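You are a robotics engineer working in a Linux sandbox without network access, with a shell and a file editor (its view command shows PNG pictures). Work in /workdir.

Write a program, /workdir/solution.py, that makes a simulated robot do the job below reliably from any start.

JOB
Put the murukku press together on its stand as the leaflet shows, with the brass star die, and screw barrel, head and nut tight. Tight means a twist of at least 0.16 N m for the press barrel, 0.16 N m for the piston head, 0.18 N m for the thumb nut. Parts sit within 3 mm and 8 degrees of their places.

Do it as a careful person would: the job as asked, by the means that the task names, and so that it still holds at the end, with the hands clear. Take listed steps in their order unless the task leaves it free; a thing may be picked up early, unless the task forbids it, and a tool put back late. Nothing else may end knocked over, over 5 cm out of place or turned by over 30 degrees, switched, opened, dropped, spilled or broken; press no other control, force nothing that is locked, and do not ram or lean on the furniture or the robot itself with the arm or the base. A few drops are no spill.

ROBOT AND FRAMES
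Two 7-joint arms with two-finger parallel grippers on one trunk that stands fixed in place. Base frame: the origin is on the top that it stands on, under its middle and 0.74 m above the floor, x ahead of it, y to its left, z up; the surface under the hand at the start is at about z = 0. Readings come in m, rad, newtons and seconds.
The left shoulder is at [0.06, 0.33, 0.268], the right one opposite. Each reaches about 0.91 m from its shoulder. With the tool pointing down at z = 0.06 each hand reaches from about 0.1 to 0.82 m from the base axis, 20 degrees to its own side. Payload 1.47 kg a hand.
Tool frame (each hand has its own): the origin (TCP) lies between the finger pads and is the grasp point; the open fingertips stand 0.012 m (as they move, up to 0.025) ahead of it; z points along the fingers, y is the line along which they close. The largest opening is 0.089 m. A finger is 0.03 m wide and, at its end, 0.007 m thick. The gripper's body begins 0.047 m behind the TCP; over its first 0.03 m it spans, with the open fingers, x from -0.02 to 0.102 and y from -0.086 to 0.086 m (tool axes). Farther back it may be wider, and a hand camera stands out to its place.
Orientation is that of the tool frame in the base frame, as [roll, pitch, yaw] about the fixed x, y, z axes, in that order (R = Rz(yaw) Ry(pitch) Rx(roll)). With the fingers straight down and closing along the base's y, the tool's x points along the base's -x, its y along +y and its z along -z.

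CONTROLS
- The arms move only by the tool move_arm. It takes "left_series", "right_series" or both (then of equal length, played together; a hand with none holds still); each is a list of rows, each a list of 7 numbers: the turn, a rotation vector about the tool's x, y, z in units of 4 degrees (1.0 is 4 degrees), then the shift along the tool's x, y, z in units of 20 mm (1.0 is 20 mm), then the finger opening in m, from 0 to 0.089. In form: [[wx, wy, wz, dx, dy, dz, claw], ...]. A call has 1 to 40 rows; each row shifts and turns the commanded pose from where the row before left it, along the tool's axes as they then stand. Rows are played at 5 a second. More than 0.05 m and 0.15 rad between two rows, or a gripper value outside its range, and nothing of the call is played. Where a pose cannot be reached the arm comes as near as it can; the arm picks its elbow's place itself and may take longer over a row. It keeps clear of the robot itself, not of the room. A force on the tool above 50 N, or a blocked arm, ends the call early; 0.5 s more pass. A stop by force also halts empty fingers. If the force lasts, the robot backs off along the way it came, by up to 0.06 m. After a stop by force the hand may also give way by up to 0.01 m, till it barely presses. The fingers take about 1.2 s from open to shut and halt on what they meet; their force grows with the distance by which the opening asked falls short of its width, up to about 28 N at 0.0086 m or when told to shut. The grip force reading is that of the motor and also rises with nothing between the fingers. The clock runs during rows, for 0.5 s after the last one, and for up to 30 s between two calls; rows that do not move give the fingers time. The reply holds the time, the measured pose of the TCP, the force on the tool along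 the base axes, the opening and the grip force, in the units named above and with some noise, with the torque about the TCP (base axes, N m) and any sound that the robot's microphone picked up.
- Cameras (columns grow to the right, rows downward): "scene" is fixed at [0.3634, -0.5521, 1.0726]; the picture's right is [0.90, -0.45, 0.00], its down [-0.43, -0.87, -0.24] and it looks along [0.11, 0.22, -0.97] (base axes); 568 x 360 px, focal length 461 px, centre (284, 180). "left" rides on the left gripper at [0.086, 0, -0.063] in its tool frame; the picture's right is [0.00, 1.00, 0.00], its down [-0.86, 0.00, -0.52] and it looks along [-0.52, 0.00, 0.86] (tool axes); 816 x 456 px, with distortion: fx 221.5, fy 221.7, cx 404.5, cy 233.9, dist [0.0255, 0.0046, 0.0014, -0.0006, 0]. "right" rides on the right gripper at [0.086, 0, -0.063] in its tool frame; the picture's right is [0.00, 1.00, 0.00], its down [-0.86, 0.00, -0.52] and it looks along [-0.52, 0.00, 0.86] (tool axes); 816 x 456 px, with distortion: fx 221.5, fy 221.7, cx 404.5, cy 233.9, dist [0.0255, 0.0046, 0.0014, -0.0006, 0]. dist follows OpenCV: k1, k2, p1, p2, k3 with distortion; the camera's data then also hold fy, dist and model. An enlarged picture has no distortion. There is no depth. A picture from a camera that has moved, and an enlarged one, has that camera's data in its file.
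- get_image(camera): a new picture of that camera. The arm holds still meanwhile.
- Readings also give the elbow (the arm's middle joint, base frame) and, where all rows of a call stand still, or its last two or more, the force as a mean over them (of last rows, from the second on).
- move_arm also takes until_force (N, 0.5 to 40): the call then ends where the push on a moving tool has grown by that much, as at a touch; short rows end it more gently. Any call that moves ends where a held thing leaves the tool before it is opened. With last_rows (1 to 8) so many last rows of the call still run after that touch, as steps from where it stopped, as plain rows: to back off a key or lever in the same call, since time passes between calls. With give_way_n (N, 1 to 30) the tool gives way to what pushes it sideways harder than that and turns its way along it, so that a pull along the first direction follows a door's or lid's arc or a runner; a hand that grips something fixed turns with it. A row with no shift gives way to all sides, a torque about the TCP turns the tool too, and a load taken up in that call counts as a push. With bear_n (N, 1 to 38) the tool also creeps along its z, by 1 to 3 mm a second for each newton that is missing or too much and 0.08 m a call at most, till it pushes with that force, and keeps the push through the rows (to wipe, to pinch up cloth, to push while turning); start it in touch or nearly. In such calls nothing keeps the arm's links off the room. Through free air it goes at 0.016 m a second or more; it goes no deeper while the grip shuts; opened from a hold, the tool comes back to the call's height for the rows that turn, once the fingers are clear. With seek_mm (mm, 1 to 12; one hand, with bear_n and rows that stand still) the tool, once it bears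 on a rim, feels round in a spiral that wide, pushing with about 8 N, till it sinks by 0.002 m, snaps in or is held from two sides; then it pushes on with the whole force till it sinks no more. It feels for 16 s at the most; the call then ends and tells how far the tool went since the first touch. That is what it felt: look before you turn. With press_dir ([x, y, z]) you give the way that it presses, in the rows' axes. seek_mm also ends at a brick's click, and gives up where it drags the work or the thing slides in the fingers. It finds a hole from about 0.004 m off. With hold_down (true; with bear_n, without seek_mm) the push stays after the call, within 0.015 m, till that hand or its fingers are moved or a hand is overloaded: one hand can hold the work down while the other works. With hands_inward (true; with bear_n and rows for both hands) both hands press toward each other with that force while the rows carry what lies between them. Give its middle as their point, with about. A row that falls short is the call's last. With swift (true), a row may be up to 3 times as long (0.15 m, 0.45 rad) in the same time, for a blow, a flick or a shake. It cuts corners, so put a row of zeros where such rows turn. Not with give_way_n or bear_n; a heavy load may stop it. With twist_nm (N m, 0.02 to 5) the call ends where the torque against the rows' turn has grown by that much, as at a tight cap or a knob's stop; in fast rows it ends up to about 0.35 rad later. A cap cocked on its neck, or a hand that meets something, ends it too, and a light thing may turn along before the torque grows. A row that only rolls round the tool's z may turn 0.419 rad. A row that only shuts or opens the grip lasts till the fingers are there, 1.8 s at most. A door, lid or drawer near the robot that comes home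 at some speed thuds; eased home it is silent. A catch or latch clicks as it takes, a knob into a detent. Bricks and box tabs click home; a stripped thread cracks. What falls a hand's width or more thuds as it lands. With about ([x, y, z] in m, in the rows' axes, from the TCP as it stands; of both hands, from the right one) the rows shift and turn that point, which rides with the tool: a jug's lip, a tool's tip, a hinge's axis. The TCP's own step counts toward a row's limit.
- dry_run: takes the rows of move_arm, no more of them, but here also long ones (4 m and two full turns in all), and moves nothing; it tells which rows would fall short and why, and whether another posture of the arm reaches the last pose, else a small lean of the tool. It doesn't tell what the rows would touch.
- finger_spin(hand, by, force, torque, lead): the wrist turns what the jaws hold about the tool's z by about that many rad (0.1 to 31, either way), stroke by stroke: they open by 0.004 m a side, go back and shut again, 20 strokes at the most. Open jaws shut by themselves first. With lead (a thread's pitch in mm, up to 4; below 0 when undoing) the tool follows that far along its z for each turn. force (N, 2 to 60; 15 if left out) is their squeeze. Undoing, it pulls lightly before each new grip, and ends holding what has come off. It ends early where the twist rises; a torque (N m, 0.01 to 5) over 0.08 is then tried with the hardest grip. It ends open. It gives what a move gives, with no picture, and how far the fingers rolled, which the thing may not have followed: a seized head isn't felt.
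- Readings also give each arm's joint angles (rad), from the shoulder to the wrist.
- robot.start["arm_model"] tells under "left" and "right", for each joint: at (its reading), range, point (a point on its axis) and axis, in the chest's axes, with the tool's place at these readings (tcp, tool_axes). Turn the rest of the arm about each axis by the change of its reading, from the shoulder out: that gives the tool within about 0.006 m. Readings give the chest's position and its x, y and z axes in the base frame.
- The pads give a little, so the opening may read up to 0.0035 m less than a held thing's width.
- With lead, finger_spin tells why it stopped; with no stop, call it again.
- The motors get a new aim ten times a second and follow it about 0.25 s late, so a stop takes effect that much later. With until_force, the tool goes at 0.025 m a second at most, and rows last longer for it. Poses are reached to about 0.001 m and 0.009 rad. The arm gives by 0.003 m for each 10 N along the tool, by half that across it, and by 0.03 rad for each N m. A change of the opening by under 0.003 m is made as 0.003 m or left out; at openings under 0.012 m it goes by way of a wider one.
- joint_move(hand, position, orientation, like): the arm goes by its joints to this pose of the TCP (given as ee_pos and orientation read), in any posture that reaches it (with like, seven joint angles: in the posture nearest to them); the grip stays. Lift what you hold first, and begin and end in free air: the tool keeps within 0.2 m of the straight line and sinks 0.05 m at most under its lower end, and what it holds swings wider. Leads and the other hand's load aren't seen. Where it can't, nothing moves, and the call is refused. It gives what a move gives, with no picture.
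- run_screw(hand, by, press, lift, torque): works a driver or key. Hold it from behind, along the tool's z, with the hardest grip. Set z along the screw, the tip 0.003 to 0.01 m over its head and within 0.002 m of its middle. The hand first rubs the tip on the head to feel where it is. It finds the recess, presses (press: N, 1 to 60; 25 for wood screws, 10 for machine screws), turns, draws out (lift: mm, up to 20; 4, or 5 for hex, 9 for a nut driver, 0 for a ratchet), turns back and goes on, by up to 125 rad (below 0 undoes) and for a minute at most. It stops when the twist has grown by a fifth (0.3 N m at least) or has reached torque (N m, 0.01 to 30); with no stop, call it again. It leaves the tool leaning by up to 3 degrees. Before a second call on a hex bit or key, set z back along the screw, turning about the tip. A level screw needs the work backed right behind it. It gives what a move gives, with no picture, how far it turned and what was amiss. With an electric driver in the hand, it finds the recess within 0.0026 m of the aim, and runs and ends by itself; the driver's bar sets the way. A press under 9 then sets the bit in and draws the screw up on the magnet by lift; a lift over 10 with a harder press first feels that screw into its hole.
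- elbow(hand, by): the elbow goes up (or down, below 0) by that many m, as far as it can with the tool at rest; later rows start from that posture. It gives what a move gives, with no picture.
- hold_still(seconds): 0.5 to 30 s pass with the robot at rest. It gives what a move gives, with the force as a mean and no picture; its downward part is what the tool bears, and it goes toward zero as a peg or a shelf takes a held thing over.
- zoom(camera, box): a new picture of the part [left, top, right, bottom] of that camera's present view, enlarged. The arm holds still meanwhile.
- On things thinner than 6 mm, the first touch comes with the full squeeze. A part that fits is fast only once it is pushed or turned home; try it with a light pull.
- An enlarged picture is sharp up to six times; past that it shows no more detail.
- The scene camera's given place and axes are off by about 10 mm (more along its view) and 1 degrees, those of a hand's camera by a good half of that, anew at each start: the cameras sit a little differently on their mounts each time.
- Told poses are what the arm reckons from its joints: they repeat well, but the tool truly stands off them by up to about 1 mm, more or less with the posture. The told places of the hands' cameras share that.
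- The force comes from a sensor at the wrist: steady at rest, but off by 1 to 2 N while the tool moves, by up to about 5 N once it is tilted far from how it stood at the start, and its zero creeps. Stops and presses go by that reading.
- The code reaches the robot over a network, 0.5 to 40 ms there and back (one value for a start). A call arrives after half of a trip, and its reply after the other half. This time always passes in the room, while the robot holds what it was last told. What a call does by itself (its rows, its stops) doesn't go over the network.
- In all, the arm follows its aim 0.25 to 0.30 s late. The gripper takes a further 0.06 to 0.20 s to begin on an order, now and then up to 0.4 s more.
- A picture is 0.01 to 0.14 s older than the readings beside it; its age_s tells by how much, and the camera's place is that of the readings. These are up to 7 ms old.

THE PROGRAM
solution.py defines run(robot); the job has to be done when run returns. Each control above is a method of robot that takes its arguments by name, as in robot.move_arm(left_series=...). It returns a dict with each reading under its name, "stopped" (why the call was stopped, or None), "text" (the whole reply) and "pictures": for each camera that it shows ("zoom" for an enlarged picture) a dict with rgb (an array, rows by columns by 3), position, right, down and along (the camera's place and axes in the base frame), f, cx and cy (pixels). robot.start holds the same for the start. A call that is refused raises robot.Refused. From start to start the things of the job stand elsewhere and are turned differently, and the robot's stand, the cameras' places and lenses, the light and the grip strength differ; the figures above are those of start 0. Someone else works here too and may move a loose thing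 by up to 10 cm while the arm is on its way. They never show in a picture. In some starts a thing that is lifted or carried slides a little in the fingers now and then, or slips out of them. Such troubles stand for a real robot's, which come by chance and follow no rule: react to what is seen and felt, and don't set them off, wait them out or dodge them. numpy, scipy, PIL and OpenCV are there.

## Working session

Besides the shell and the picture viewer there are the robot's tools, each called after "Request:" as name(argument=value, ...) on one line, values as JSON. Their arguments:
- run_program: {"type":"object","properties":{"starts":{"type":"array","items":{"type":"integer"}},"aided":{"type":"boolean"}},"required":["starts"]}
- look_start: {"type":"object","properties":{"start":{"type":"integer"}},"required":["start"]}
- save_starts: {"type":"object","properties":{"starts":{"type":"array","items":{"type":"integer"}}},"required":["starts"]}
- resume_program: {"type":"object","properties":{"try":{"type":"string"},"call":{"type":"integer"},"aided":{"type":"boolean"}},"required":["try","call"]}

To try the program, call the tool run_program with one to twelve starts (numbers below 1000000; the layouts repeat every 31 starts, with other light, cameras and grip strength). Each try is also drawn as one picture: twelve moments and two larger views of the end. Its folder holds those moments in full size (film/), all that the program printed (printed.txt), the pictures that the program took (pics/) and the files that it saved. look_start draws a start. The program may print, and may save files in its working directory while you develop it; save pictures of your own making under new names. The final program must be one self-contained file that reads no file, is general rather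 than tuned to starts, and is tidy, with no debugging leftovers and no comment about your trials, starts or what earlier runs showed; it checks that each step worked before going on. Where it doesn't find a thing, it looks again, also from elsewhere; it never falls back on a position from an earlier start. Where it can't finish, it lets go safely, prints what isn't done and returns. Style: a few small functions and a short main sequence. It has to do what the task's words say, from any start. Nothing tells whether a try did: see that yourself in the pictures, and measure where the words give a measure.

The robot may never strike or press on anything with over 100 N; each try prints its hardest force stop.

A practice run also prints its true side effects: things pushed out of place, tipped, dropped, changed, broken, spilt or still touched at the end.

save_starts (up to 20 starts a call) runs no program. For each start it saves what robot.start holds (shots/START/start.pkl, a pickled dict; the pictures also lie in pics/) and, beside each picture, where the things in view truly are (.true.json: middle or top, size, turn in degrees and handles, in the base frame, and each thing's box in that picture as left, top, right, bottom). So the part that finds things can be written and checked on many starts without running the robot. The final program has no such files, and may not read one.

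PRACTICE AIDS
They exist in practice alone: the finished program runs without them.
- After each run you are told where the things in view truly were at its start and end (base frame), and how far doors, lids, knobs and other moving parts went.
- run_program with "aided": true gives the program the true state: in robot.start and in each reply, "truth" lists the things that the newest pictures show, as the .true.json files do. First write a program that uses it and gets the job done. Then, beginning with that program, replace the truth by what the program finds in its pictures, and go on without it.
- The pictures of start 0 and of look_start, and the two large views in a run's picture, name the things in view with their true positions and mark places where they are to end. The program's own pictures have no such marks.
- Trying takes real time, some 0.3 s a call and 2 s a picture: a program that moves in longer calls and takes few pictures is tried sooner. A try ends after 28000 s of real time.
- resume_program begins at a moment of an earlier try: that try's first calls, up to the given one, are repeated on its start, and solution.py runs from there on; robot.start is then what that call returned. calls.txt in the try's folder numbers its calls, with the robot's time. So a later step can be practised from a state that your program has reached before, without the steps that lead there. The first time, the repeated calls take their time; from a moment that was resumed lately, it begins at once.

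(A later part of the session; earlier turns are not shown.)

```bash
cd /workdir; cat dev/x9.py; cat dev/x5.py; cat dev/spy.py
```

```text
# probe of the nut's tightness after twist_home
_twist_home = twist_home
def twist_home(arm, start, stroke, opening, slack, twist, **options):
    ok = _twist_home(arm, start, stroke, opening, slack, twist, **options)
    if ok and not options:
        def yaws():
            arm.robot.get_image(camera='left' if arm.side == 'right' else 'right'); arm.robot.get_image(camera=arm.side)
            return TRUTH['thumb nut']['yaw'], TRUTH['crank']['yaw']
        n0, c0 = yaws(); arm.grip(SHUT); z = arm.robot.hold_still(seconds=0.5)[arm.side + '_torque'][2]; out = []
        for k in range(5):
            r = arm.play([[0, 0, math.degrees(0.04) / 4, 0, 0, 0, SHUT]] * 3); t = r[arm.side + '_torque'][2] - z
            t2 = arm.robot.hold_still(seconds=0.5)[arm.side + '_torque'][2] - z
            n, c = yaws(); out.append('%.2f/%.2f n%d c%d' % (t, t2, (n0 - n + 180) % 360 - 180, (c0 - c + 180) % 360 - 180))
            if t > 0.3: break
        log('PROBE', n0, c0, 'slack %.0f' % np.degrees(slack), out); arm.aim = arm.pose; wind_back(arm, start, opening)
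    return ok

import copy as _copy, os as _os, traceback as _tb
RESUME = None
def _truth(thing):
    t = TRUTH.get(NAMES.get(thing.name, ''))
    return 'true %s tilt %s yaw %s' % (t['centre'], t['tilt'], t['yaw']) if t else ''
def _after(name, show):
    f = globals()[name]
    def w(*a, **k):
        r = f(*a, **k); log('  =', name, show(r, *a)); return r
    globals()[name] = w
def _where(thing): return 'lost' if thing.pose is None else '%s tilt %.1f' % (thing.centre, tilt_of(thing.pose))
_after('identify', lambda r, w, t, *a: '%s %s %s %s' % (t.name, r, _where(t), _truth(t)))
_after('inspect', lambda r, w, a, t: '%s %s %s %s' % (t.name, r, _where(t), _truth(t)))
_after('gauge_stack', lambda r, w, a: '%s stand %s %s | %s' % (w.axis, w.stack[0].pose[:2, 3], _truth(w.stack[0]), _truth(w.stack[-1])))
_after('choose_plan', lambda r, w, t, f: '%s %s %s' % (t.name, r[0] and r[0].side, r[1]))
_after('look_in_hand', lambda r, a: '%s %s slid %s %s %s' % (a.load.name, r, change(a.load.pose, a.pose @ a.grasp.hold), apply(a.pose @ a.grasp.hold, a.load.middle), _truth(a.load)))
_after('feel_top', lambda r, w, e: '%.4f expected %.4f' % (r, e))
_after('foot_height', lambda r, a: '%.4f' % r)
_after('fit_mounting', lambda r, e, *a: '%.2f %s' % (r, change(np.eye(4), e.error)))
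_fit = fit
def fit(thing, start, views, *a, **k):
    r = _fit(thing, start, views, *a, **k)
    import sys
    who = sys._getframe(1).f_code.co_name
    if who in ('last_look', 'look_in_hand', 'check_press', 'fit_stack'): log('    fit', who, thing.name, '%.2f' % r[1], change(start, r[0]))
    return r
tagged('spot_on_press', 'shove', 'coax_die', 'survey', 'calibrate', 'inspect', 'search', 'gauge_stack', 'pick', 'put_down', 'look_in_hand', 'check_press', 'last_look', 'seat', 'feel_top', 'run_down', 'tighten_under_palm', 'tighten_nut', 'stop_steadying', 'recover', 'withdraw')
def _state(world):
    return dict(things={n: (t.pose, t.lost_at) for n, t in world.things.items()}, stack=[t.name for t in world.stack], gauged=world.gauged_by and world.gauged_by.side,
                boards=[b.pose for b in world.boards], leaflet=world.leaflet.pose, walls=world.walls, bare=world.bare, truth=TRUTH,
                arms=[dict(aim=a.aim, claw=a.claw, posts=a.posts, eye=vars(a.eye)) for a in world.arms])
def _restore(world, s):
    for n, (p, m) in s['things'].items(): world.things[n].pose = p
    world.stack = [world.things[n] for n in s['stack']]; world.gauged_by = next((a for a in world.arms if a.side == s['gauged']), None)
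    for b, p in zip(world.boards, s['boards']): b.pose = p
    world.leaflet.pose, world.walls, world.bare = s['leaflet'], s['walls'], s['bare']; TRUTH.update(s['truth'])
    for a, d in zip(world.arms, s['arms']): a.aim, a.claw, a.posts = d['aim'], d['claw'], d['posts']; vars(a.eye).update(d['eye'])
_persist, _run, CK = persist, run, {}
def persist(world, action, *a, **k):
    robot = world.arms[0].robot
    if action is stand_up: CK[-1] = (robot.n, _copy.deepcopy(_state(world))); _pickle.dump(CK, open('ck.pkl', 'wb')); log('==== STEP -1 call', robot.n)
    elif action.__name__ != 'wrapper' and a and isinstance(a[0], Thing):
        step = [i for i, s in enumerate(STEPS) if s[0] is action and s[1] == a[0].name][0]
        log('==== STEP', step, STEPS[step][2], 'call', robot.n, 'real %.0f cpu %.0f' % (_time.time() - T0, _time.process_time()))
        CK[step] = (robot.n, _copy.deepcopy(_state(world))); _pickle.dump(CK, open('ck.pkl', 'wb'))
    return _persist(world, action, *a, **k)
def run(robot):
    global T0
    T0 = _time.time(); robot = Spy(robot)
    try:
        if not RESUME:
            _pickle.dump({k: v for k, v in robot.start.items()}, open('start.pkl', 'wb')); _run(robot)
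        else:
            d, first, last = RESUME; robot.n, s = _pickle.load(open(d + '/ck.pkl', 'rb'))[first]
            robot.start = _pickle.load(open(d + '/start.pkl', 'rb')); _pickle.dump(robot.start, open('start.pkl', 'wb'))
            world = World(robot); r = robot.hold_still(seconds=0.5)
            for a in world.arms: a.read(r)
            _restore(world, s)
            if first < 0: persist(world, stand_up, world.things['barrel'], tries=3); first = 0
            for action, name, _ in STEPS[first:last]:
                if not persist(world, action, world.things[name]): print('FAILED', name); break
            else:
                if last >= len(STEPS): persist(world, withdraw, tries=2)
    except Exception:
        log(_tb.format_exc()); builtins.print(_tb.format_exc()[-600:])
    log('END real %.0f cpu %.0f' % (_time.time() - T0, _time.process_time()))


# ---- development harness
import builtins, time as _time, pickle as _pickle
np.set_printoptions(precision=4, suppress=True, linewidth=200)
_log = open('log.txt', 'w')
def log(*a):
    builtins.print(*a, file=_log); _log.flush()
def print(*a):
    log('PRINT', *a)
    if not str(a[0]).startswith('Setback'): builtins.print(*a)
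NAMES = {'stand':'press stand','ring':'die ring','star die':'star die','barrel':'press barrel','head':'piston head','crank':'crank','washer':'washer','nut':'thumb nut','steel die':'sev die','copper die':'ribbon die','leaflet':'murukku press leaflet'}
TRUTH = {}
class Spy:
    def __init__(s, robot):
        s._r, s.start, s.Refused, s.n = robot, robot.start, robot.Refused, 0
        s.pics = 0; s.last = 'right'
        for t in robot.start.get('truth', []): TRUTH[t['name']] = t
    def __getattr__(s, name):
        def call(**k):
            t0 = _time.time(); s.n += 1
            try: r = getattr(s._r, name)(**k)
            except s._r.Refused as e:
                log('  #%d %s REFUSED %s' % (s.n, name, e)); raise
            for t in r.get('truth', []): TRUTH[t['name']] = t
            side = k.get('hand') or k.get('camera') or ('left' if 'left_series' in k else 'right' if 'right_series' in k else None)
            opts = {a.replace('left_series', 'n').replace('right_series', 'n'): (len(b) if 'series' in a else np.round(b, 4).tolist() if isinstance(b, (float, list)) else b) for a, b in k.items() if a not in ('hand', 'camera')}
            extra = [l for l in r['text'].split('\n') if l and not l.startswith(('left_', 'right_', 'chest', 'time', 'truth'))]
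            if name in ('zoom', 'get_image'):
                s.pics += 1; log('  #%d %s %s pic%d' % (s.n, name, side, s.pics))
            elif name == 'dry_run':
                if 'would fall short' in r['text']: log('  #%d dry %s %.300s' % (s.n, side, r['text'].replace('\n', ' ')))
            else:
                side = side or getattr(s, 'last', 'right'); s.last = side
                o = r[side + '_orientation']; R = Rotation.from_euler('xyz', o).as_matrix()
                log('  #%d %s %s %s t=%.0f p=%s tilt=%.1f yaw=%.0f f=%s tq=%s w=%.4f g=%.0f q=%s %s' % (s.n, name[:6], side[0], opts, r['time'], np.array(r[side + '_ee_pos']), np.degrees(np.arccos(min(1, -R[2, 2]))), np.degrees(np.arctan2(-R[1, 1] * 0 - R[0, 1], R[1, 1])), np.round(r[side + '_ft_force'], 1), np.round(r[side + '_torque'], 2), r[side + '_gripper_width'], r[side + '_gripper_force'], np.round(r[side + '_joint angles'], 1), ' | '.join(e for e in extra if 'joints allow' not in e).replace('the force on the tool changed by as much as was asked','FORCE')[:700]))
            return r
        return call
def tell(*names):
    for n in names:
        t = TRUTH.get(NAMES.get(n, n))
        if t: log('   TRUTH', n, t['centre'], 'yaw', t['yaw'], 'tilt', t['tilt'], t['foot_top_z'], {k: v for k, v in t.items() if k not in ('name', 'centre', 'yaw', 'tilt', 'foot_top_z', 'size', 'box')} or '')

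SHOTS = []; TAG = ['']
def _wrap(name):
    plain = getattr(Arm, name)
    def call(self, *a):
        view = plain(self, *a)
        SHOTS.append(dict(n=self.robot.n, kind='zoom' if name == 'zoom' else self.side, side=self.side, tag=TAG[0], pose=self.pose, width=self.width, args=a[:2], error=self.eye.error,
                          load=self.load and self.load.name, hold=self.grasp and self.grasp.hold, truth={k: dict(v) for k, v in TRUTH.items()}))
        _pickle.dump(SHOTS, open('shots.pkl', 'wb'))
        return view
    setattr(Arm, name, call)
_wrap('zoom'); _wrap('look')
def tagged(*names):
    for name in names:
        def wrapper(*a, _f=globals()[name], _n=name, **k):
            old = TAG[0]; TAG[0] = ' '.join([_n] + [x.name for x in a if isinstance(x, Thing)]); log('>', TAG[0], *[x.side for x in a if isinstance(x, Arm)])
            try: return _f(*a, **k)
            except Trouble as e: log('< TROUBLE in', TAG[0], ':', e); raise
            finally: TAG[0] = old
        globals()[name] = wrapper
```

```bash
cd /workdir; cat dev/src/j_build.py dev/src/k_main.py
```

```text
# ---------------------------------------------------------------- working at the press

PALM = 0.047
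HOPS = np.vstack([circle(1.2 * MM * count, count=max(1, 6 * count)) for count in range(4)])

# The height of each part's foot: where it meets the press if it is off the axis, where it first rests, and at home.
HEIGHTS = {"ring": (0.022, 0.017, 0.017), "star die": (0.040, 0.0365, 0.020), "barrel": (0.033, 0.029, 0.0226),
           "head": (0.1176, 0.042, 0.035), "crank": (0.166, 0.151, 0.142), "washer": (0.166, 0.156, 0.154),
           "nut": (0.166, 0.163, 0.157)}


def sweep(world, arm, tool, opening, rise, ignoring=()):
    """The longest clockwise run of poses that a hand can take round the press, at this pose and above it."""
    axis = pose(world.axis)
    frames = [axis @ pose(axes=turn(-yaw * Z)) @ inverse(axis) @ tool for yaw in YAWS]
    points = world.obstacles(but=[arm.load, world.stack[0], *ignoring])
    out = np.linalg.norm((points - world.axis)[:, :2], axis=1)
    points, hand = points[(out > 0.032) & (out < 0.35)], gripper_boxes(opening)
    fine = world.reaches(arm, frames) & world.reaches(arm, [shifted(frame, rise * Z) for frame in frames])
    fine = [ok and world.clearance([frame], hand, points) > 6 * MM for frame, ok in zip(frames, fine)]
    runs = [list(run) for ok, run in itertools.groupby(range(2 * len(fine)), lambda i: fine[i % len(fine)]) if ok]
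    return [frames[index % len(frames)] for index in max(runs, key=len, default=[])[:len(frames) - 3]]


def builders(world):
    """The arms that can work over the stand from above; failing that, the nearer one."""
    tool = from_above(world.axis + 0.07 * Z, 0)
    able = [arm for arm in world.arms if len(sweep(world, arm, tool, 0.05, 0.19, world.located())) > 8]
    return able or [min(world.arms, key=lambda arm: np.linalg.norm(arm.chain.shoulder - world.axis))]


def builder(world):
    """The arm that has measured where the press stands; if that is in doubt, it is measured anew."""
    if world.gauged_by is None:
        gauge_stack(world, builders(world)[0])
    return world.gauged_by


def middle_first(frames):
    return [frames[index] for index in sorted(range(len(frames)), key=lambda i: abs(i - len(frames) / 2 + 0.5))]


def go_over_press(world, arm, tools, rise):
    """Goes to a pose this far above the first of the tool poses that can be reached; returns that one."""
    for tool in unlike(enumerate(tools), lambda tool: tool, 8):
        if try_travel(world, arm, shifted(tool, rise * Z), [tool]):
            return tool
    raise NoRoom(f"the {arm.side} hand cannot get over the press")


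def choose_plan(world, thing, failed):
    """The arm to take a thing with, and whether that can put it straight onto the press."""
    for direct, arms in ((True, builders(world)), (False, world.arms)):
        costs = {arm: next(grasps_for(world, arm, thing, direct), [math.inf])[0] for arm in arms
                 if (arm, direct) not in failed}
        for arm in costs:
            costs[arm] += 4 * max(np.linalg.norm((place - arm.chain.shoulder)[:2]) - 0.58 for place in
                                  (thing.centre, world.axis if direct else thing.centre, arm.chain.shoulder + 0.58 * X))
        if min(costs.values(), default=math.inf) < math.inf:
            return min(costs, key=costs.get), direct
    return None, False


def fetch(world, thing, enough=None):
    """Gets a part into a hand that can put it onto the press; first sets it upright or nearer, if need be.

    Given a test for what is enough, it only sets the part down anew till that is met.
    """
    failed, seen_by = set(), None
    for _ in range(18):
        if thing.pose is None:
            search(world, thing)
        if enough and enough(thing):
            return None
        arm, direct = choose_plan(world, thing, failed | {(arm, True) for arm in world.arms if enough})
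        if arm is None and seen_by:
            shove(world, thing)
            failed, seen_by = set(), None
            continue
        arm = arm or best_viewer(world, thing.centre, 0.14)
        if direct and world.gauged_by is not arm:
            gauge_stack(world, arm)
        if seen_by is not arm:
            seen_by = arm if inspect(world, arm, thing) else None
            if seen_by is None and thing.pose is not None:
                failed.add((arm, direct))
        elif not pick(world, arm, thing, direct):
            failed.add((arm, direct))
        elif direct:
            return arm
        else:
            put_down(world, arm)
            failed, seen_by = set(), None
    raise Trouble(f"the {thing.name} is out of reach")


def stand_up(world, thing):
    """Sets a lying part on its end before it can roll away."""
    fetch(world, thing, enough=lambda part: abs(part.pose[2, 2]) > 0.9)


def clear_press(world, but):
    """Moves aside the loose parts that lie across the stand."""
    def is_clear(part):
        return np.linalg.norm((apply(part.pose, part.skin) - world.axis)[:, :2], axis=1).min() > 0.05
    for part in world.located(but=[but, *world.stack]):
        if part.name in HEIGHTS:
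            fetch(world, part, enough=is_clear)


def check_press(world, arm):
    """Makes sure, just before a part goes down, that the press is where it was measured."""
    thing = arm.load
    thing.pose = arm.pose @ arm.grasp.hold
    stand = world.stack[0]
    frame, match = fit(stand, stand.pose, [arm.zoom(stand.centre, 0.085)], RESTING, others=world.located(but=[stand]))
    if match < 0.35 or gap(frame, stand.pose) > 3.5 * MM:
        world.gauged_by = None
        raise Trouble("the stand has been moved")


def carry_to_press(world, thing, order=middle_first):
    """Fetches a part and holds it upright just over the press; gives the arm and the part's pose at first rest."""
    clear_press(world, thing)
    arm, (rim, rest, _) = fetch(world, thing), HEIGHTS[thing.name]
    rise = rim - rest + 0.02
    tools = sweep(world, arm, pose(world.axis + rest * Z) @ inverse(arm.grasp.hold), arm.grasp.opening, rise)
    frame = go_over_press(world, arm, order(tools), rise) @ arm.grasp.hold
    check_press(world, arm)
    look_in_hand(arm)
    arm.go(shifted(frame, rise * Z) @ inverse(arm.grasp.hold))
    return arm, frame


def foot_height(arm):
    return (arm.pose @ arm.grasp.hold)[2, 3]


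def touch_rim(arm, frame):
    """Learns how high the load sits in the fingers by setting it on the rim, just beside its place."""
    rim, rest, _ = HEIGHTS[arm.load.name]
    tool = shifted(frame, (rim - rest) * Z + 0.005 * arm.aim[:3, 1]) @ inverse(arm.grasp.hold)
    arm.go(shifted(tool, 0.02 * Z))
    touched = arm.feel(shifted(tool, -0.008 * Z), 3)
    sag = foot_height(arm) - rim
    if not touched or abs(sag) > 8 * MM:
        raise Trouble(f"the {arm.load.name} sits askew in the fingers")
    arm.grasp.hold = inverse(arm.pose) @ shifted(arm.pose @ arm.grasp.hold, -sag * Z)


def seat(world, arm, frame):
    """Lowers the load to its first rest, hopping round that place for as long as it stands on the rim."""
    rim, rest, home = HEIGHTS[arm.load.name]
    touch_rim(arm, frame)
    tool, end = frame @ inverse(arm.grasp.hold), max(home, rest - 0.01) - rest - 0.004
    seated = rest + min(3 * MM, (rim - rest) / 2) + 3 * MM * arm.load.thin
    for hop in HOPS[:19] if arm.load.tall else HOPS:
        raised = shifted(arm.aim, 3 * MM * Z)
        arm.go(raised, shifted(tool, hop + (raised[2, 3] - tool[2, 3]) * Z))
        arm.feel(shifted(tool, hop + max(rim - rest - 0.005, end) * Z), 2, 0.4 * MM)
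        for force in (3, 4, 5):
            if seated < foot_height(arm) < rim - 2.5 * MM:
                arm.feel(shifted(arm.aim, (rest + end - foot_height(arm)) * Z), force)
        if not arm.holds(arm.grasp.width):
            raise Trouble(f"the {arm.load.name} has slipped")
        if foot_height(arm) < seated:
            return
    world.gauged_by = None
    raise Trouble(f"the {arm.load.name} does not go into its place")


def add_to_stack(world, thing):
    heading = 0.0 if thing.pose is None else bearing(thing.pose[:3, 0])
    thing.pose, thing.turns = pose(world.axis + HEIGHTS[thing.name][2] * Z, turn(heading * Z)), 0.0
    world.stack.append(thing)


def leave_on_press(world, arm):
    thing = arm.load
    let_go(arm)
    add_to_stack(world, thing)


def lost_over_press(world, thing):
    return thing.pose is None and thing.lost_at is not None and np.linalg.norm((thing.lost_at - world.axis)[:2]) < 0.07


def spot_on_press(world, thing):
    """Looks whether a lost part has landed on the press; if so, notes its pose. The washer hides the crank's hub."""
    start = pose(world.axis + HEIGHTS[thing.name][1] * Z)
    top = max(start[2, 3] + thing.height, *(part.top for part in world.stack))
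    views = close_views(world, builder(world), apply(start, thing.middle * Z), thing.radius + 0.02, top)
    if thing.thin:
        hub = [("brass", 1.0, circle(0.0075, count=16))]
        frame, match = start, max((1 - agreement([view], hub, start[None])[0] for view in views), default=0)
    else:
        start = best_place(views, marks_of(thing, np.eye(4)), spread([start[:3, 3]], headings(10)), 0, 10)[0]
        frame, match = fit(thing, start, views, others=neighbours(world, thing))
    if match > 0.6 and gap(frame, start) < 0.012:
        thing.pose = frame


def mount(world, thing):
    """Puts a part onto the press and lets go of it, unless it has fallen into its place."""
    if lost_over_press(world, thing):
        spot_on_press(world, thing)
        if thing.pose is not None and tilt_of(thing.pose) < 4 and thing.pose[2, 3] < HEIGHTS[thing.name][1] + 2.5 * MM:
            add_to_stack(world, thing)
            return
    arm, frame = carry_to_press(world, thing)
    seat(world, arm, frame)
    leave_on_press(world, arm)


def feel_top(world, expected):
    """The height at which the shut fingertips touch the press on its axis."""
    arm = builder(world)
    arm.claw, tip = SHUT, finger_tip(SHUT)
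    tools = sweep(world, arm, from_above(world.axis + (expected + tip) * Z, 0), SHUT, 0.03)
    tool = go_over_press(world, arm, sorted(tools, key=arm.off), 0.03)
    arm.go(shifted(tool, 0.017 * Z))
    arm.feel(shifted(tool, -0.008 * Z), 3)
    height = arm.pose[2, 3] - tip
    arm.go(shifted(tool, 0.04 * Z), stride=0.02)
    return height


def coax_die(world, heading):
    """Pushes a die that lies on the ring's rim toward the middle."""
    rim = world.things["ring"].top + 1.2 * MM + finger_tip(SHUT)
    for yaw in (heading + math.pi / 2, heading - math.pi / 2):
        if push_along(world, builder(world), from_above(world.axis + rim * Z - 0.062 * level(heading), yaw), 0.03 * level(heading)):
            break


def drop_die(world, die):
    """Lets the die fall into the ring from the ring's rim, and feels whether it lies flat in there."""
    if lost_over_press(world, die):
        add_to_stack(world, die)
    if die not in world.stack:
        arm, frame = carry_to_press(world, die)
        arm.feel(shifted(frame, -0.006 * Z) @ inverse(arm.grasp.hold), 3)
        leave_on_press(world, arm)
    for heading in np.radians((0, 180, 90, 270, 45, 225)):
        above = feel_top(world, die.top) - die.top
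        if abs(above) < 3 * MM:
            return
        if above < 0:
            break
        coax_die(world, heading)
    world.take_off(die)
    search(world, die)
    raise Trouble("the die does not lie in the ring")


def key_crank(world, crank):
    """Sets the crank on the square and turns it, bearing lightly, till it drops home."""
    def knob_away(tools):
        arm = world.gauged_by
        helper = unit((world.other(arm).chain.shoulder - world.axis) * (1, 1, 0))
        return sorted(tools[:-7] or tools[:1], key=lambda tool: (tool @ arm.grasp.hold)[:3, 0] @ turn(0.8 * Z) @ helper)
    if lost_over_press(world, crank):
        spot_on_press(world, crank)
    arm, frame = carry_to_press(world, crank, knob_away)
    seat(world, arm, frame)
    for angle in (1.75, -1.75, 1.75):
        if foot_height(arm) > HEIGHTS["crank"][2] + 3 * MM:
            arm.roll(angle, 0.05, wait=3, bear_n=4, twist_nm=0.06)
            arm.roll(0, wait=10, bear_n=6)
    if foot_height(arm) > HEIGHTS["crank"][2] + 3 * MM:
        raise Trouble("the crank does not drop onto the square")
    leave_on_press(world, arm)


# ---------------------------------------------------------------- screwing

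PITCHES = {"barrel": 2 * MM, "head": 2 * MM, "nut": MM}


def come_to_turn(world, height, opening, rise):
    """Brings the hand over the press, wound back for a stroke; gives the arm, its pose lower down, and the stroke."""
    arm, step = builder(world), YAWS[1]
    arm.claw = opening
    tools = sweep(world, arm, from_above(world.axis + height * Z, 0), opening, rise)
    start = go_over_press(world, arm, middle_first(tools), rise)
    here = next(index for index, tool in enumerate(tools) if tool is start)
    back, ahead = (next((count for count in range(len(way), 0, -2) if arm.can_go([start] + way[:count])), 0)
                   for way in (tools[:here][::-1], tools[here + 1:]))
    if back + ahead < 2:
        raise NoRoom(f"the {arm.side} hand has no room to turn")
    arm.roll(-back * step, wait=1)
    return arm, tools[here - back], (back + ahead) * step


def rolled(start, frame):
    """The clockwise angle from one pose of a hand that points down to another."""
    return (bearing(start[:3, 0]) - bearing(frame[:3, 0]) + 0.1) % math.tau - 0.1


def wind_back(arm, start, opening):
    """Opens the fingers and rolls them back to the pose at which a stroke starts."""
    arm.grip(opening)
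    angle = rolled(start, arm.aim)
    arm.go(start @ pose(axes=turn(angle * Z)))
    arm.roll(-angle, wait=1)


def run_down(world, thing):
    """Turns a part down its thread, stroke by stroke, till it bottoms."""
    (_, rest, home), (_, waist, width, depth) = HEIGHTS[thing.name], thing.waists[0]
    pitch, opening = PITCHES[thing.name], width + 0.012
    arm, start, stroke = come_to_turn(world, rest + waist - depth + finger_tip(width), opening, 0.04)
    if arm.feel(start, 6, 3 * MM):
        raise Trouble(f"the fingers do not get round the {thing.name}")
    stops, most = 0, thing.turns + (rest - home) / pitch + 3
    while stops < 2 and thing.turns < most:
        if not arm.shut_on(width):
            world.take_off(thing)
            raise Trouble(f"the {thing.name} is not on the press")
        stops = stops + 1 if arm.roll(stroke, 0.16, wait=3, bear_n=4, twist_nm=0.08) else 0
        thing.turns += rolled(start, arm.pose) / math.tau
        wind_back(arm, shifted(start, -min(thing.turns * pitch, rest - home) * Z), opening)
    arm.go(shifted(arm.aim, 0.04 * Z), stride=0.02)


def twist_home(arm, start, stroke, opening, slack, twist, **options):
    """Turns on till the twist has been met twice; tells whether it has.

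    The slack is the angle by which the whole press may turn along. Within it, the last twist has to come at once.
    """
    met, stroke = 0, min(stroke, 1.5)
    for _ in range(math.ceil((slack + 2.5) / stroke) + 2):
        arm.grip(SHUT)
        if options:
            arm.roll(0, wait=10, **options)
        stopped, angle = arm.roll(stroke, 0.04, wait=2, twist_nm=twist, **options), rolled(start, arm.pose)
        met, slack = met + stopped, slack - angle
        wind_back(arm, start, opening)
        if stopped and met > 1 and (angle < 0.3 or slack < 0):
            return True
    return False


def check_thread(world, thing, top):
    """Makes sure that a part is all the way down, and that it was its thread that took it there."""
    if top > thing.top + 2.5 * MM:
        raise Trouble(f"the {thing.name} does not run down its thread")
    if thing.turns < 1.5:
        world.stack.remove(thing)
        if thing.name == "barrel":
            thing.pose = thing.flipped()
        raise Trouble(f"the thread of the {thing.name} has not taken")


def tighten_under_palm(world, thing):
    """Tightens a part while the palm bears on it, so that the ring cannot turn on the stand."""
    opening = thing.waists[0][2] + 0.008
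    arm, start, stroke = come_to_turn(world, thing.top - PALM, opening, 0.08)
    arm.feel(shifted(start, 0.012 * Z), 6, 3 * MM)
    arm.feel(shifted(start, -0.005 * Z), 3)
    start = shifted(start, (arm.pose[2, 3] - start[2, 3] + MM) * Z)
    try:
        check_thread(world, thing, arm.pose[2, 3] + PALM)
        return any(twist_home(arm, start, stroke, opening, 0, 0.24, bear_n=push) for push in (14, 22))
    finally:
        arm.grip(opening)
        arm.go(shifted(arm.aim, 0.08 * Z), stride=0.02)


def screw_on(world, thing):
    """Puts a threaded part onto the press, runs it down and tightens it."""
    if thing not in world.stack:
        mount(world, thing)
    try:
        run_down(world, thing)
        if not (tighten_nut if thing.name == "nut" else tighten_under_palm)(world, thing):
            raise Trouble(f"the {thing.name} does not come tight")
    finally:
        world.gauged_by = None


def blocking_poses(world, helper):
    """Poses in which shut fingers stand in the path of the crank's knob, each with the knob's way to them."""
    turner, knob, options = world.other(helper), bearing(world.things["crank"].pose[:3, 0]), []
    for yaw, pitch in itertools.product(YAWS, np.radians((-80, -65, -50, 65, 80))):
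        axes = turn(yaw * Z) @ turn(pitch * Y) @ DOWN
        out = -unit(axes[:, 2] * (1, 1, 0))
        tool = pose(world.axis + 0.053 * out + 0.165 * Z - finger_tip(SHUT) * axes[:, 2], axes)
        way = (knob - bearing(out)) % math.tau
        crowding = 1 + out @ unit((turner.chain.shoulder - world.axis) * (1, 1, 0))
        options.append((tool, way, 0.08 * way + 0.5 * crowding + abs(abs(pitch) - 1.2) + 0.3 * (pitch > 0)))
    options = list(itertools.compress(options, reachable(world, helper, [option[0] for option in options])))
    points, hand = world.obstacles(), gripper_boxes(SHUT)

    def extra(option):
        return 0 if world.clearance([backed(option[0], back) for back in (0, 0.03, STANDOFF)], hand, points) > 0.01 else None
    return unlike(best_first(options, [option[2] for option in options], extra), lambda option: option[0], 8)


def stop_steadying(world, helper):
    helper.steadying = False
    make_way(world, helper, helper.aim)
    helper.go(backed(helper.aim, STANDOFF), stride=0.015)


def tighten_nut(world, nut):
    """Tightens the nut while the other hand blocks the crank, so that the press cannot turn along."""
    check_thread(world, nut, feel_top(world, nut.top))
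    (_, waist, width, depth), helper = nut.waists[0], world.other(world.gauged_by)
    height, opening = nut.pose[2, 3] + waist - depth + finger_tip(width), width + 0.012
    gauge_stack(world, world.gauged_by)
    for tool, way, _ in blocking_poses(world, helper):
        helper.claw = SHUT
        if try_travel(world, helper, backed(tool, STANDOFF), [tool]):
            helper.steadying = True
            try:
                if helper.feel(tool, 3, 3 * MM):
                    continue
                arm, start, stroke = come_to_turn(world, height, opening, 0.04)
                tight = not arm.feel(start, 6, 3 * MM) and any(
                    twist_home(arm, start, stroke, opening, way + 1.3, twist) for twist in (0.25, 0.21))
                arm.go(shifted(arm.aim, 0.04 * Z), stride=0.02)
                return tight
            except NoRoom:
                continue
            finally:
                stop_steadying(world, helper)
    return False


# ---------------------------------------------------------------- the job

STEPS = [(mount, "ring", "ring in the stand"), (drop_die, "star die", "star die in the ring"),
         (screw_on, "barrel", "barrel screwed in"), (screw_on, "head", "head screwed on"),
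         (key_crank, "crank", "crank on the square"), (mount, "washer", "washer on the stud"),
         (screw_on, "nut", "nut screwed on")]


def empty_hand(world, arm):
    """Puts the load down on a bare spot; what is gone or badly held is let down where it is and noted as lost."""
    thing = arm.load
    arm.grip(SHUT)
    thing.pose = arm.pose @ arm.grasp.hold
    with contextlib.suppress(Trouble):
        if arm.holds(arm.grasp.width):
            if np.linalg.norm((thing.pose[:3, 3] - world.axis)[:2]) < 0.02:
                arm.go(shifted(arm.aim, (HEIGHTS[thing.name][0] + 0.02 - foot_height(arm)) * Z), stride=0.01)
            put_down(world, arm)
    if arm.load:
        arm.aim = arm.pose
        if arm.width > 3 * MM:
            arm.move(shifted(arm.aim, -arm.aim[2, 3] * Z), stride=2 * MM, until_force=3)
        let_go(arm)
        thing.lose()


def recover(world):
    """Leaves both hands empty and in free air."""
    for arm in world.arms:
        arm.aim = arm.pose
        if arm.load:
            empty_hand(world, arm)
        elif not arm.waiting:
            arm.grip(min(OPEN, arm.width + 0.012) if arm.claw == SHUT else arm.claw)
            arm.move(backed(arm.aim, 0.05), stride=0.015)


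def persist(world, action, *arguments, tries=15):
    """Tries an action several times, unless the same keeps going wrong; tells whether it has worked."""
    setbacks = []
    while len(setbacks) < tries and (len(setbacks) < 7 or len(set(setbacks[-7:])) > 1):
        try:
            action(world, *arguments)
            return True
        except Trouble as trouble:
            print(f"Setback: {trouble}.")
            setbacks.append(str(trouble))
            if action is not recover and not persist(world, recover, tries=3):
                break
    return False


def withdraw(world):
    for arm in world.arms:
        make_way(world, arm, arm.aim)


def run(robot):
    world, steps = World(robot), list(STEPS)
    if persist(world, get_bearings, robot, tries=2) and persist(world, survey, tries=5):
        persist(world, stand_up, world.things["barrel"], tries=3)
        while steps and persist(world, steps[0][0], world.things[steps[0][1]]):
            steps.pop(0)
        persist(world, withdraw, tries=2)
    print("Not done: " + ", ".join(step[2] for step in steps) if steps else "The press is put together and tight.")
```

```bash
cd /workdir; ls runs/040_start82; grep -n 'Setb\|==== STEP' runs/040_start82/log.txt | cut -c1-200; cat runs/040_start82/printed.txt | tail -20; cat dev/dr.sh dev/lg.sh
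```

```text
calls.txt
ck.pkl
film
film.png
log.txt
pics
printed.txt
shots.pkl
solution.py
start.pkl
39:==== STEP -1 call 38
70:==== STEP 0 ring in the stand call 59 real 392 cpu 60
121:==== STEP 1 star die in the ring call 91 real 467 cpu 65
159:==== STEP 2 barrel screwed in call 117 real 529 cpu 71
264:PRINT Setback: the barrel does not run down its thread.
311:==== STEP 3 head screwed on call 238 real 755 cpu 76
487:==== STEP 4 crank on the square call 378 real 1121 cpu 88
504:PRINT Setback: the right arm was stopped: stopped in row 31 (right hand): the arm was blocked (forearm on something outside); the commanded pose is now the measured one.
516:PRINT Setback: the right arm was stopped: stopped in row 4 (right hand): the arm was blocked (forearm on something outside); the commanded pose is now the measured one.
528:PRINT Setback: the right arm was stopped: stopped in row 4 (right hand): the arm was blocked (forearm on something outside); the commanded pose is now the measured one.
587:==== STEP 5 washer on the stud call 437 real 1210 cpu 95
662:==== STEP 6 nut screwed on call 479 real 1289 cpu 102
The press is put together and tight.
#!/bin/bash
# compact story of a run
/workdir/dev/lg.sh "$1" "${2:-STEP -1}" "${3:-^END}" 200 | grep -e '^DROPPED' -e '^PRINT' -e '^====' -e '^END' -e '^> shove' -e '^> coax' -e '= inspect' -e '= identify.*False' -e '^> search' -e '^> pick' -e 'Error' | grep -v 'held thing left the tool [0-9]' | sed 's/PRINT Setback://; s/==== STEP/STEP/; s/ = inspect/ insp/; s/ yaw [-0-9.]*//; s/ = identify \(.*\) False.*/ noid/; s/^> //; s/ stand \[.*//; s/ real.*//; s/\(0\.[0-9][0-9][0-9]\)[0-9]/\1/g; s/0\././g; s/ True//; s/, / /g' | awk '{printf "%s%s", (/^DROP|^STEP/?"\n":"; "), $0}' | sed 's/\(; *noid\)\{3,\}/; noid+/g; s/; pick [a-z ]* \(l\|r\)[a-z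]*/; P\1/g; s/search [a-z ]*;/S;/g' | cut -c1-${4:-600}; echo
#!/bin/bash
# usage: lg.sh run [from-pattern] [to-pattern] [width] ; full call lines
sed -n "/${2:-.}/,/${3:-^END}/p" /workdir/runs/$1/log.txt | sed 's/ q=\[[^]]*\]//; s/; the commanded pose.*//; s/move_a /mv /; s/  */ /g; s/{.n.: /{/; s/stopped in row \([0-9]*\) ([a-z]* hand):/row\1/; s/ tilt=0.[0-9]//; s/\[ /[/g' | tr -d "'" | grep -v -e ' zoom ' -e ' get_image ' | cut -c1-${4:-220}
```

```bash
cd /workdir; cat dev/src/e_arm.py dev/src/f_world.py
```

```text
# ---------------------------------------------------------------- the arms

OPEN, SHUT = 0.089, 0.0
JOINT_MARGINS = np.array([0.3, 0.3, 0.3, 0.1, 0.3, 0.3, 0.3])


def finger_tip(width):
    """How far the fingertips stand ahead of the TCP at this opening."""
    return math.sqrt(0.055 ** 2 - (width / 2 - 0.009) ** 2) - 0.0298


@functools.cache
def gripper_boxes(width):
    """The gripper at this opening as boxes in the tool frame: lowest and highest corners."""
    half, tip = width / 2, finger_tip(width)
    finger = [((-0.015, half, tip - 0.015), (0.015, half + 0.0075, tip)),
              ((-0.016, half, tip - 0.040), (0.016, half + 0.014, tip - 0.015)),
              ((-0.016, half, tip - 0.062), (0.016, half + 0.036, tip - 0.036))]
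    mirrored = [((low[0], -high[1], low[2]), (high[0], -low[1], high[2])) for low, high in finger]
    body = [((-0.020, -half - 0.042, -0.095), (0.020, half + 0.042, -0.047)),
            ((-0.030, -0.058, -0.100), (0.030, 0.058, -0.060)),
            ((-0.042, -0.062, -0.170), (0.042, 0.062, -0.090)),
            ((0.068, -0.018, -0.100), (0.110, 0.018, -0.047)),
            ((0.035, -0.012, -0.135), (0.080, 0.012, -0.070)),
            ((-0.058, -0.022, -0.180), (-0.030, 0.022, -0.068)),
            ((-0.046, -0.046, -0.310), (0.046, 0.046, -0.170))]
    return np.array(finger + mirrored + body)


@functools.cache
def gripper_corners(width):
    return [box(*limits.T) for limits in gripper_boxes(width)]


class Chain:
    """The joints of one arm. Its methods take many postures or poses at once."""

    def __init__(self, model, chest):
        self.zero, self.limits = np.array(model["at"]), np.array(model["range"])
        self.pivots = apply(chest, model["point"])
        self.axes = np.array([chest[:3, :3] @ unit(axis) for axis in model["axis"]])
        self.tool = chest @ pose(model["tcp"], Rotation.from_matrix(np.transpose(model["tool_axes"])).as_matrix())
        self.shoulder = self.pivots[0]

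    def forward(self, joints):
        """The tool's poses, and the places and axes of the joints."""
        frames, pivots, axes = np.tile(np.eye(4), (len(joints), 1, 1)), [], []
        for pivot, axis, angles in zip(self.pivots, self.axes, (joints - self.zero).T):
            pivots.append(frames[:, :3, :3] @ pivot + frames[:, :3, 3])
            axes.append(frames[:, :3, :3] @ axis)
            step = np.tile(np.eye(4), (len(joints), 1, 1))
            step[:, :3, :3] = Rotation.from_rotvec(angles[:, None] * axis).as_matrix()
            step[:, :3, 3] = pivot - step[:, :3, :3] @ pivot
            frames = frames @ step
        return frames @ self.tool, np.stack(pivots, 1), np.stack(axes, 1)

    def solve(self, goals):
        """The postures with the elbow up that reach these poses, and how far each keeps from the arm's limits."""
        joints = np.tile([0.0, 0.3, 0.0, 1.3, 0.0, 1.0, 0.0], (len(goals), 1))
        wrists = goals[:, :3, 3] - 0.27 * goals[:, :3, 2] - self.shoulder
        ahead = bearing(self.forward(joints[:1])[0][0, :3, 3] - self.shoulder)
        joints[:, 0] = np.sign(self.axes[0, 2]) * wrap(np.arctan2(wrists[:, 1], wrists[:, 0]) - ahead)
        frames, _, axes = self.forward(joints)
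        twist = Rotation.from_matrix(goals[:, :3, :3] @ frames[:, :3, :3].transpose(0, 2, 1)).as_quat()
        joints[:, 6] = wrap(2 * np.arctan2((twist[:, :3] * axes[:, 6]).sum(1), twist[:, 3]))
        for _ in range(25):
            frames, pivots, axes = self.forward(joints)
            turns = Rotation.from_matrix(goals[:, :3, :3] @ frames[:, :3, :3].transpose(0, 2, 1)).as_rotvec()
            miss = np.c_[goals[:, :3, 3] - frames[:, :3, 3], 0.2 * turns]
            slopes = np.concatenate([np.cross(axes, frames[:, None, :3, 3] - pivots), 0.2 * axes], 2)
            weighted = slopes * np.array([1, 1, 0.2, 1, 0.5, 1, 1])[:, None]
            damped = slopes.transpose(0, 2, 1) @ weighted + 2e-4 * np.eye(6)
            step = (weighted @ np.linalg.solve(damped, miss[..., None]))[..., 0]
            joints += step / np.maximum(1, np.abs(step).max(1) / 0.4)[:, None]
        joints[:, 6] = wrap(joints[:, 6])
        room = (np.minimum(joints - self.limits[:, 0], self.limits[:, 1] - joints) - JOINT_MARGINS).min(1)
        room = np.minimum(room, 20 * (0.635 - np.linalg.norm(pivots[:, 5] - self.shoulder, axis=1)))
        return joints, np.where(np.linalg.norm(miss, axis=1) < 1 * MM, room, -1.0)

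    def bodies(self, goals):
        """For each tool pose, points along the upper arm, the forearm and the wrist, and the room left to the joints."""
        goals = np.array(goals)
        joints, room = self.solve(goals)
        pivots, hands = self.forward(joints)[1], goals[:, :3, 3] - 0.05 * goals[:, :3, 2]
        links = ((pivots[:, 1], pivots[:, 3]), (pivots[:, 3], pivots[:, 5]), (hands - 0.25 * goals[:, :3, 2], hands))
        return np.concatenate([np.linspace(*ends, 6, axis=1) for ends in links], 1), room


class Arm:
    """One arm with its gripper and camera. It tracks the commanded pose (aim), to which the rows add.

    Its posts are where it may wait while the other arm works; its load is the thing that it carries.
    """

    def __init__(self, robot, side):
        self.robot, self.side, self.lens = robot, side, robot.start["pictures"][side]
        chest = pose(robot.start["chest position"], np.transpose(robot.start["chest axes"]))
        self.chain = Chain(robot.start["arm_model"][side], chest)
        self.read(robot.start)
        self.aim, self.claw, self.eye = self.pose, OPEN, Eye(self.lens)
        self.mount = inverse(self.pose) @ View(self.lens, self.eye).told
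        self.load = self.grasp = None
        self.outward = bearing(self.pose[:3, 3] - self.chain.shoulder)
        self.posts, self.steadying = [], False

    def drawn_in(self, angle):
        """A pose high up and near the shoulder, this far round from where the hand stood at first."""
        place = self.chain.shoulder * (1, 1, 0) + 0.25 * level(self.outward + angle) + 0.55 * Z
        return from_above(place, self.outward + angle + math.pi)

    @property
    def waiting(self):
        return any(gap(self.pose, post) < 0.02 for post in self.posts)

    def read(self, reply):
        reading = {key[len(self.side) + 1:]: value for key, value in reply.items() if key.startswith(self.side)}
        self.pose = pose(reading["ee_pos"], Rotation.from_euler("xyz", reading["orientation"]).as_matrix())
        self.joints, self.width = np.array(reading["joint angles"]), reading["gripper_width"]
        self.force = np.linalg.norm(reading["ft_force"])
        return reply

    def rows(self, goals, stride=0.04, angle=0.13):
        rows, frame = [], self.aim
        for goal in goals:
            shift, spin = goal[:3, 3] - frame[:3, 3], turn_vector(frame[:3, :3].T @ goal[:3, :3])
            count = max(1, math.ceil(max(np.linalg.norm(shift) / stride, np.linalg.norm(spin) / angle)))
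            for index in range(count):
                axes = frame[:3, :3] @ turn(spin * index / count)
                row = [*np.degrees(spin / count) / 4, *axes.T @ shift / count / 0.02, self.claw]
                rows.append([float(number) for number in row])
            frame = goal
        return rows

    def play(self, rows, **options):
        try:
            return self.read(self.robot.move_arm(**{self.side + "_series": rows}, **options))
        except self.robot.Refused as refusal:
            raise Trouble(f"the {self.side} arm refuses: {refusal}") from refusal

    def off(self, frame):
        """How far the tool is from a pose, counting a radian as 0.1 m."""
        miss = change(self.pose, frame)
        return np.linalg.norm(miss[:3]) + 0.1 * np.linalg.norm(miss[3:])

    def move(self, *goals, stride=0.04, **options):
        """Goes through the poses; tells why it was stopped, if it was."""
        rows = self.rows(goals, stride)
        for first in range(0, len(rows), 40):
            stopped = self.play(rows[first:first + 40], **options)["stopped"]
            if stopped:
                self.aim = self.pose
                return stopped
        self.aim = goals[-1] if self.off(goals[-1]) < 3 * MM else self.pose
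        return None

    def go(self, *goals, stride=0.04):
        """Goes through free air, and makes sure that it has arrived."""
        for _ in range(3):
            stopped = self.move(*goals, stride=stride)
            if stopped:
                raise Trouble(f"the {self.side} arm was stopped: {stopped}")
            miss = self.off(goals[-1])
            if miss < 2 * MM:
                return
            self.aim, goals = self.pose, goals[-1:]
            if self.force > 9:
                raise Trouble(f"the {self.side} arm has met something")
            if miss > 0.04:
                break
        if miss > 4 * MM:
            raise NoRoom(f"the {self.side} arm fell short")

    def can_go(self, goals):
        rows = self.rows(goals, stride=0.3, angle=1.0)
        return "would fall short" not in self.robot.dry_run(**{self.side + "_series": rows})["text"]

    def roll(self, angle, step=0.41, wait=0, **options):
        """Turns about the tool's z, clockwise as seen from behind; tells whether a twist has stopped it."""
        count = math.ceil(abs(angle) / step)
        still = [0.0] * 6 + [self.claw]
        turning = [0.0, 0.0, math.degrees(angle / max(count, 1)) / 4, 0.0, 0.0, 0.0, self.claw]
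        stopped = self.play(([still] * wait + [turning] * count)[:40], **options)["stopped"]
        self.aim = self.pose if options or stopped else self.aim @ pose(axes=turn(angle * Z))
        if stopped and "torque" not in stopped:
            raise Trouble(f"the {self.side} hand was stopped: {stopped}")
        return bool(stopped)

    def grip(self, claw):
        self.claw = float(np.clip(claw, SHUT, OPEN))
        self.play(self.rows([self.aim]))

    def shut_on(self, width):
        """Shuts the fingers; tells whether they hold something of this width."""
        self.grip(SHUT)
        return self.holds(width)

    def holds(self, width):
        return max(width - 4.5 * MM, 0.5 * MM) < self.width < width + 2 * MM

    def feel(self, goal, force=4.0, stride=MM):
        """Creeps toward a pose; tells whether it has touched something."""
        stopped = self.move(goal, stride=stride, until_force=force)
        if stopped and "left the tool" in stopped:
            raise Trouble(f"the {self.side} hand has lost its load")
        return bool(stopped)

    def own_parts(self):
        return [apply(self.pose, 1.03 * corners) for corners in gripper_corners(self.width)[:7]]

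    def look(self):
        return View(self.robot.get_image(camera=self.side)["pictures"][self.side], self.eye, self.own_parts())

    def zoom(self, place, radius, between_fingers=False):
        """An enlarged view of the ball of this radius round a place."""
        height, width = self.lens["rgb"].shape[:2]
        local = apply(inverse(self.pose @ self.mount @ self.eye.error), place)
        middle = np.array([self.lens["cx"], self.lens["cy"]]) + self.lens["f"] * local[:2] / local[2]
        half = np.clip(self.lens["f"] * radius * np.linalg.norm(local) / local[2] ** 2, height / 12, height / 2)
        half = half * np.array([width / height, 1])
        middle = np.clip(middle, half, (width, height) - half)
        corners = [int(number) for number in (*(middle - half), *(middle + half))]
        picture = self.robot.zoom(camera=self.side, box=corners)["pictures"]["zoom"]
        return View(picture, self.eye, () if between_fingers else self.own_parts())


# ---------------------------------------------------------------- the room and the ways through it

FAR = 0.04
COLUMN = [lathe((66, 0), (66, 200)), lathe((66, 160), (90, 200), (90, 360))]
MAST = [lathe((52, 0), (52, 90)), MM * box((-140, 85), (-28, 28), (80, 125)),
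        MM * np.vstack([box((-25, 25), (-22, 22), [120]), box((-250, -200), (-22, 22), [900])])]


class World:
    """All that is known of the workplace."""

    def __init__(self, robot):
        self.things = make_things()
        self.arms = [Arm(robot, side) for side in ("left", "right")]
        columns = [corners + arm.chain.shoulder * (1, 1, 0) for arm in self.arms for corners in COLUMN]
        self.robot_skin = np.vstack([skin(corners, 0.012) for corners in MAST + columns])
        self.leaflet = Thing("leaflet", [("paper", LEAFLET)], spacing=0.012)
        self.boards = [Thing("board", [("board", corners)], spacing=4 * MM) for corners in BOARDS]
        self.walls, self.bare = np.zeros((0, 4)), np.zeros((0, 3))
        self.stack, self.gauged_by, self.chance = [self.things["stand"]], None, np.random.default_rng(0)

    @property
    def axis(self):
        """Where the axis of the press meets the table."""
        return self.stack[-1].pose[:3, 3] * (1, 1, 0)

    def take_off(self, part):
        self.stack.remove(part)
        part.lose()

    def place_leaflet(self, frame):
        """The leaflet stands at the back wall; the bench is taken to end a little beyond the robot's work."""
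        self.leaflet.pose = frame
        shoulders = apply(inverse(frame), [arm.chain.shoulder for arm in self.arms])[:, 0]
        limits = [(-Y, 0.1), (-X, max(0.72, shoulders.max() + 0.15)), (X, max(0.72, 0.25 - shoulders.min()))]
        self.walls = np.array([[*inward, distance] for inward, distance in limits]) @ inverse(frame)
        for arm in self.arms:
            arm.posts = [arm.drawn_in(0)]
            for way in (0.45, -0.45):
                posts = (arm.drawn_in(way * count) for count in range(1, 4))
                arm.posts += itertools.takewhile(lambda post: self.has_room(arm, post), posts)

    def has_room(self, arm, post):
        bodies, room = arm.chain.bodies([post])
        hand = self.clearance([post], gripper_boxes(OPEN), self.robot_skin)
        return room[0] > 0 and self.inside_walls(bodies[0, 3:]).min() > 0.08 and hand >= FAR

    def other(self, arm):
        return self.arms[arm is self.arms[0]]

    def located(self, but=()):
        return [thing for thing in self.things.values() if thing.pose is not None and thing not in but]

    def obstacles(self, but=()):
        things = [apply(thing.pose, thing.skin)
                  for thing in self.located(but) + self.boards + [self.leaflet] if thing.pose is not None]
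        hands = [apply(arm.pose, skin(corners, 0.008))
                 for arm in self.arms if arm.steadying for corners in gripper_corners(arm.width)]
        return np.vstack([self.robot_skin] + things + hands)

    def inside_walls(self, points):
        return (points @ self.walls[:, :3].T + self.walls[:, 3]).min(-1, initial=1.0)

    def on_bench(self, places):
        """Those of the places that are not behind a wall, under the leaflet or in the robot."""
        outline = apply(self.leaflet.pose, LEAFLET)[:, :2]
        axes = cKDTree([(0, 0)] + [arm.chain.shoulder[:2] for arm in self.arms])
        return places[(self.inside_walls(places) > 0) & (axes.query(places[:, :2])[0] > 0.075)
                      & (in_polygon(places[:, :2], outline[hull_order(outline)]) < 0)]

    def clearance(self, frames, boxes, points, corners=None, ample=FAR):
        """The least distance of the boxes, carried through these poses, to the points, the table and the walls."""
        if corners is None:
            corners = boxes[:, list(itertools.product((0, 1), repeat=3)), range(3)].reshape(-1, 3)
        placed = np.vstack([apply(frame, corners) for frame in frames])
        least = min(ample, placed[:, 2].min(), self.inside_walls(placed).min() - 0.02)
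        low, high = boxes[:, 0].min(0)[:, None] - ample, boxes[:, 1].max(0)[:, None] + ample
        for frame in frames:
            if least > -2 * MM:
                local = frame[:3, :3].T @ points.T - (frame[:3, 3] @ frame[:3, :3])[:, None]
                least = min(least, box_distance(local[:, ((local > low) & (local < high)).all(0)].T, boxes))
        return least

    def distances(self, arm, bodies):
        """How far each of these bodies of an arm keeps from the other arm at each place where that may wait."""
        other = self.other(arm)
        waiting = other.chain.bodies([other.pose] if other.steadying else other.posts)[0]
        return np.array([cKDTree(body).query(bodies)[0].min(1) for body in waiting])

    def reaches(self, arm, frames, ease=0.0):
        """For each tool pose, whether the arm gets there at ease, clear of walls, leaflet and the other arm."""
        bodies, room = arm.chain.bodies(frames)
        limbs = bodies[:, 3:12]
        clear = self.distances(arm, bodies).max(0) > (0.1 if self.other(arm).steadying else 0.14)
        clear &= self.inside_walls(limbs).min(1) > 0.08
        clear &= cKDTree(apply(self.leaflet.pose, self.leaflet.skin)).query(limbs)[0].min(1) > 0.08
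        return clear & (room > ease)


def between(start, goal, stride=0.02):
    step = change(start, goal)
    count = max(1, math.ceil(max(np.linalg.norm(step[:3]) / stride, np.linalg.norm(step[3:]) / (6 * stride))))
    return [nudge(start, step * (index + 1) / count) for index in range(count)]


def within_reach(arm, frame):
    """The pose, drawn toward the shoulder as far as the arm needs it."""
    wrist = frame[:3, 3] - 0.27 * frame[:3, 2] - arm.chain.shoulder
    excess = np.linalg.norm(wrist[:2]) - math.sqrt(max(0.67 ** 2 - wrist[2] ** 2, 0.01))
    return shifted(frame, -max(excess, 0) * unit(wrist * (1, 1, 0)))


def routes(arm, goal):
    """Ways to the goal, the lowest first: up, across with the wrist turning the way that its joint allows, down."""
    start, end = arm.aim, arm.chain.solve(goal[None])[0][0]
    count = 2 + int(max(np.abs(end - arm.joints).max() / 0.35, gap(start, goal) / 0.08))
    arc = arm.chain.forward(np.linspace(arm.joints, end, count))[0]
    line = np.linspace(start[:3, 3], goal[:3, 3], count)
    bends = (0, arc[:, :3, 3] - line, line - arc[:, :3, 3], 0.18 * (arm.chain.shoulder - line))
    for height in (0.0, 0.1, 0.14, 0.18, 0.22, 0.27, 0.32, 0.38, 0.44):
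        if height == 0 or height > line[:, 2].min():
            for bend in bends:
                places = line + bend * (X + Y)
                places[:, 2] = np.maximum(places[:, 2], height)
                axes = [start[:3, :3], *arc[1:-1, :3, :3], goal[:3, :3]]
                stops = [pose(*stop) for stop in zip(places, axes)]
                yield [within_reach(arm, stop) if height else stop for stop in stops] + [goal]


def route_is_free(world, arm, route, widening):
    """Whether hand and load keep a safe distance; from a tight place at either end it has to grow at this rate."""
    frames = [frame for pair in zip([arm.aim] + route, route) for frame in between(*pair)]
    points = world.obstacles(but=[arm.load])
    bodies = [(np.eye(4), gripper_boxes(max(arm.width, arm.claw)), None)]
    if arm.load:
        bounds = np.array([(corners.min(0), corners.max(0)) for _, corners in arm.load.pieces])
        bodies.append((arm.grasp.hold, bounds, arm.load.corners))
    for offset, boxes, corners in bodies:
        ends = [(end, world.clearance([end @ offset], boxes, points, corners)) for end in (arm.aim, route[-1])]
        for frame in frames[::-1]:
            needed = min(room - 2 * MM + widening * max(0, gap(frame, end) - 0.03) for end, room in ends)
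            if world.clearance([frame @ offset], boxes, points, corners) < min(needed, 0.015):
                return False
    return True


def go_by_free_route(world, arm, goal, onward=()):
    """Goes to a pose if there is a free way there, and on from there through the onward poses."""
    free = ((route, stride) for widening, stride in ((1.0, 0.03 if arm.load else 0.045), (0.03, 0.015))
            for route in routes(arm, goal) if route_is_free(world, arm, route, widening))
    for route, stride in itertools.islice(free, 7):
        if arm.can_go(route + list(onward)):
            arm.go(*route, stride=stride)
            return True
    return False


def make_way(world, arm, goal):
    """Sends the other arm to the post that leaves an arm the most room on its way."""
    other = world.other(arm)
    if not other.steadying:
        bodies = arm.chain.bodies(between(arm.aim, goal, 0.1))[0]
        room = np.minimum(world.distances(arm, bodies).min(1), 0.24)
        away = np.array([gap(other.pose, post) for post in other.posts])
        for index in np.argsort(0.04 * (away > 0.02) + 0.02 * away - room):
            if away[index] < 0.02 or go_by_free_route(world, other, other.posts[index]):
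                break


def try_travel(world, arm, goal, onward=()):
    make_way(world, arm, goal)
    return go_by_free_route(world, arm, goal, onward)


def travel(world, arm, goal):
    """Moves the hand, with what it holds, to a pose in free air."""
    if not try_travel(world, arm, goal):
        raise Trouble(f"no free way for the {arm.side} arm")
```

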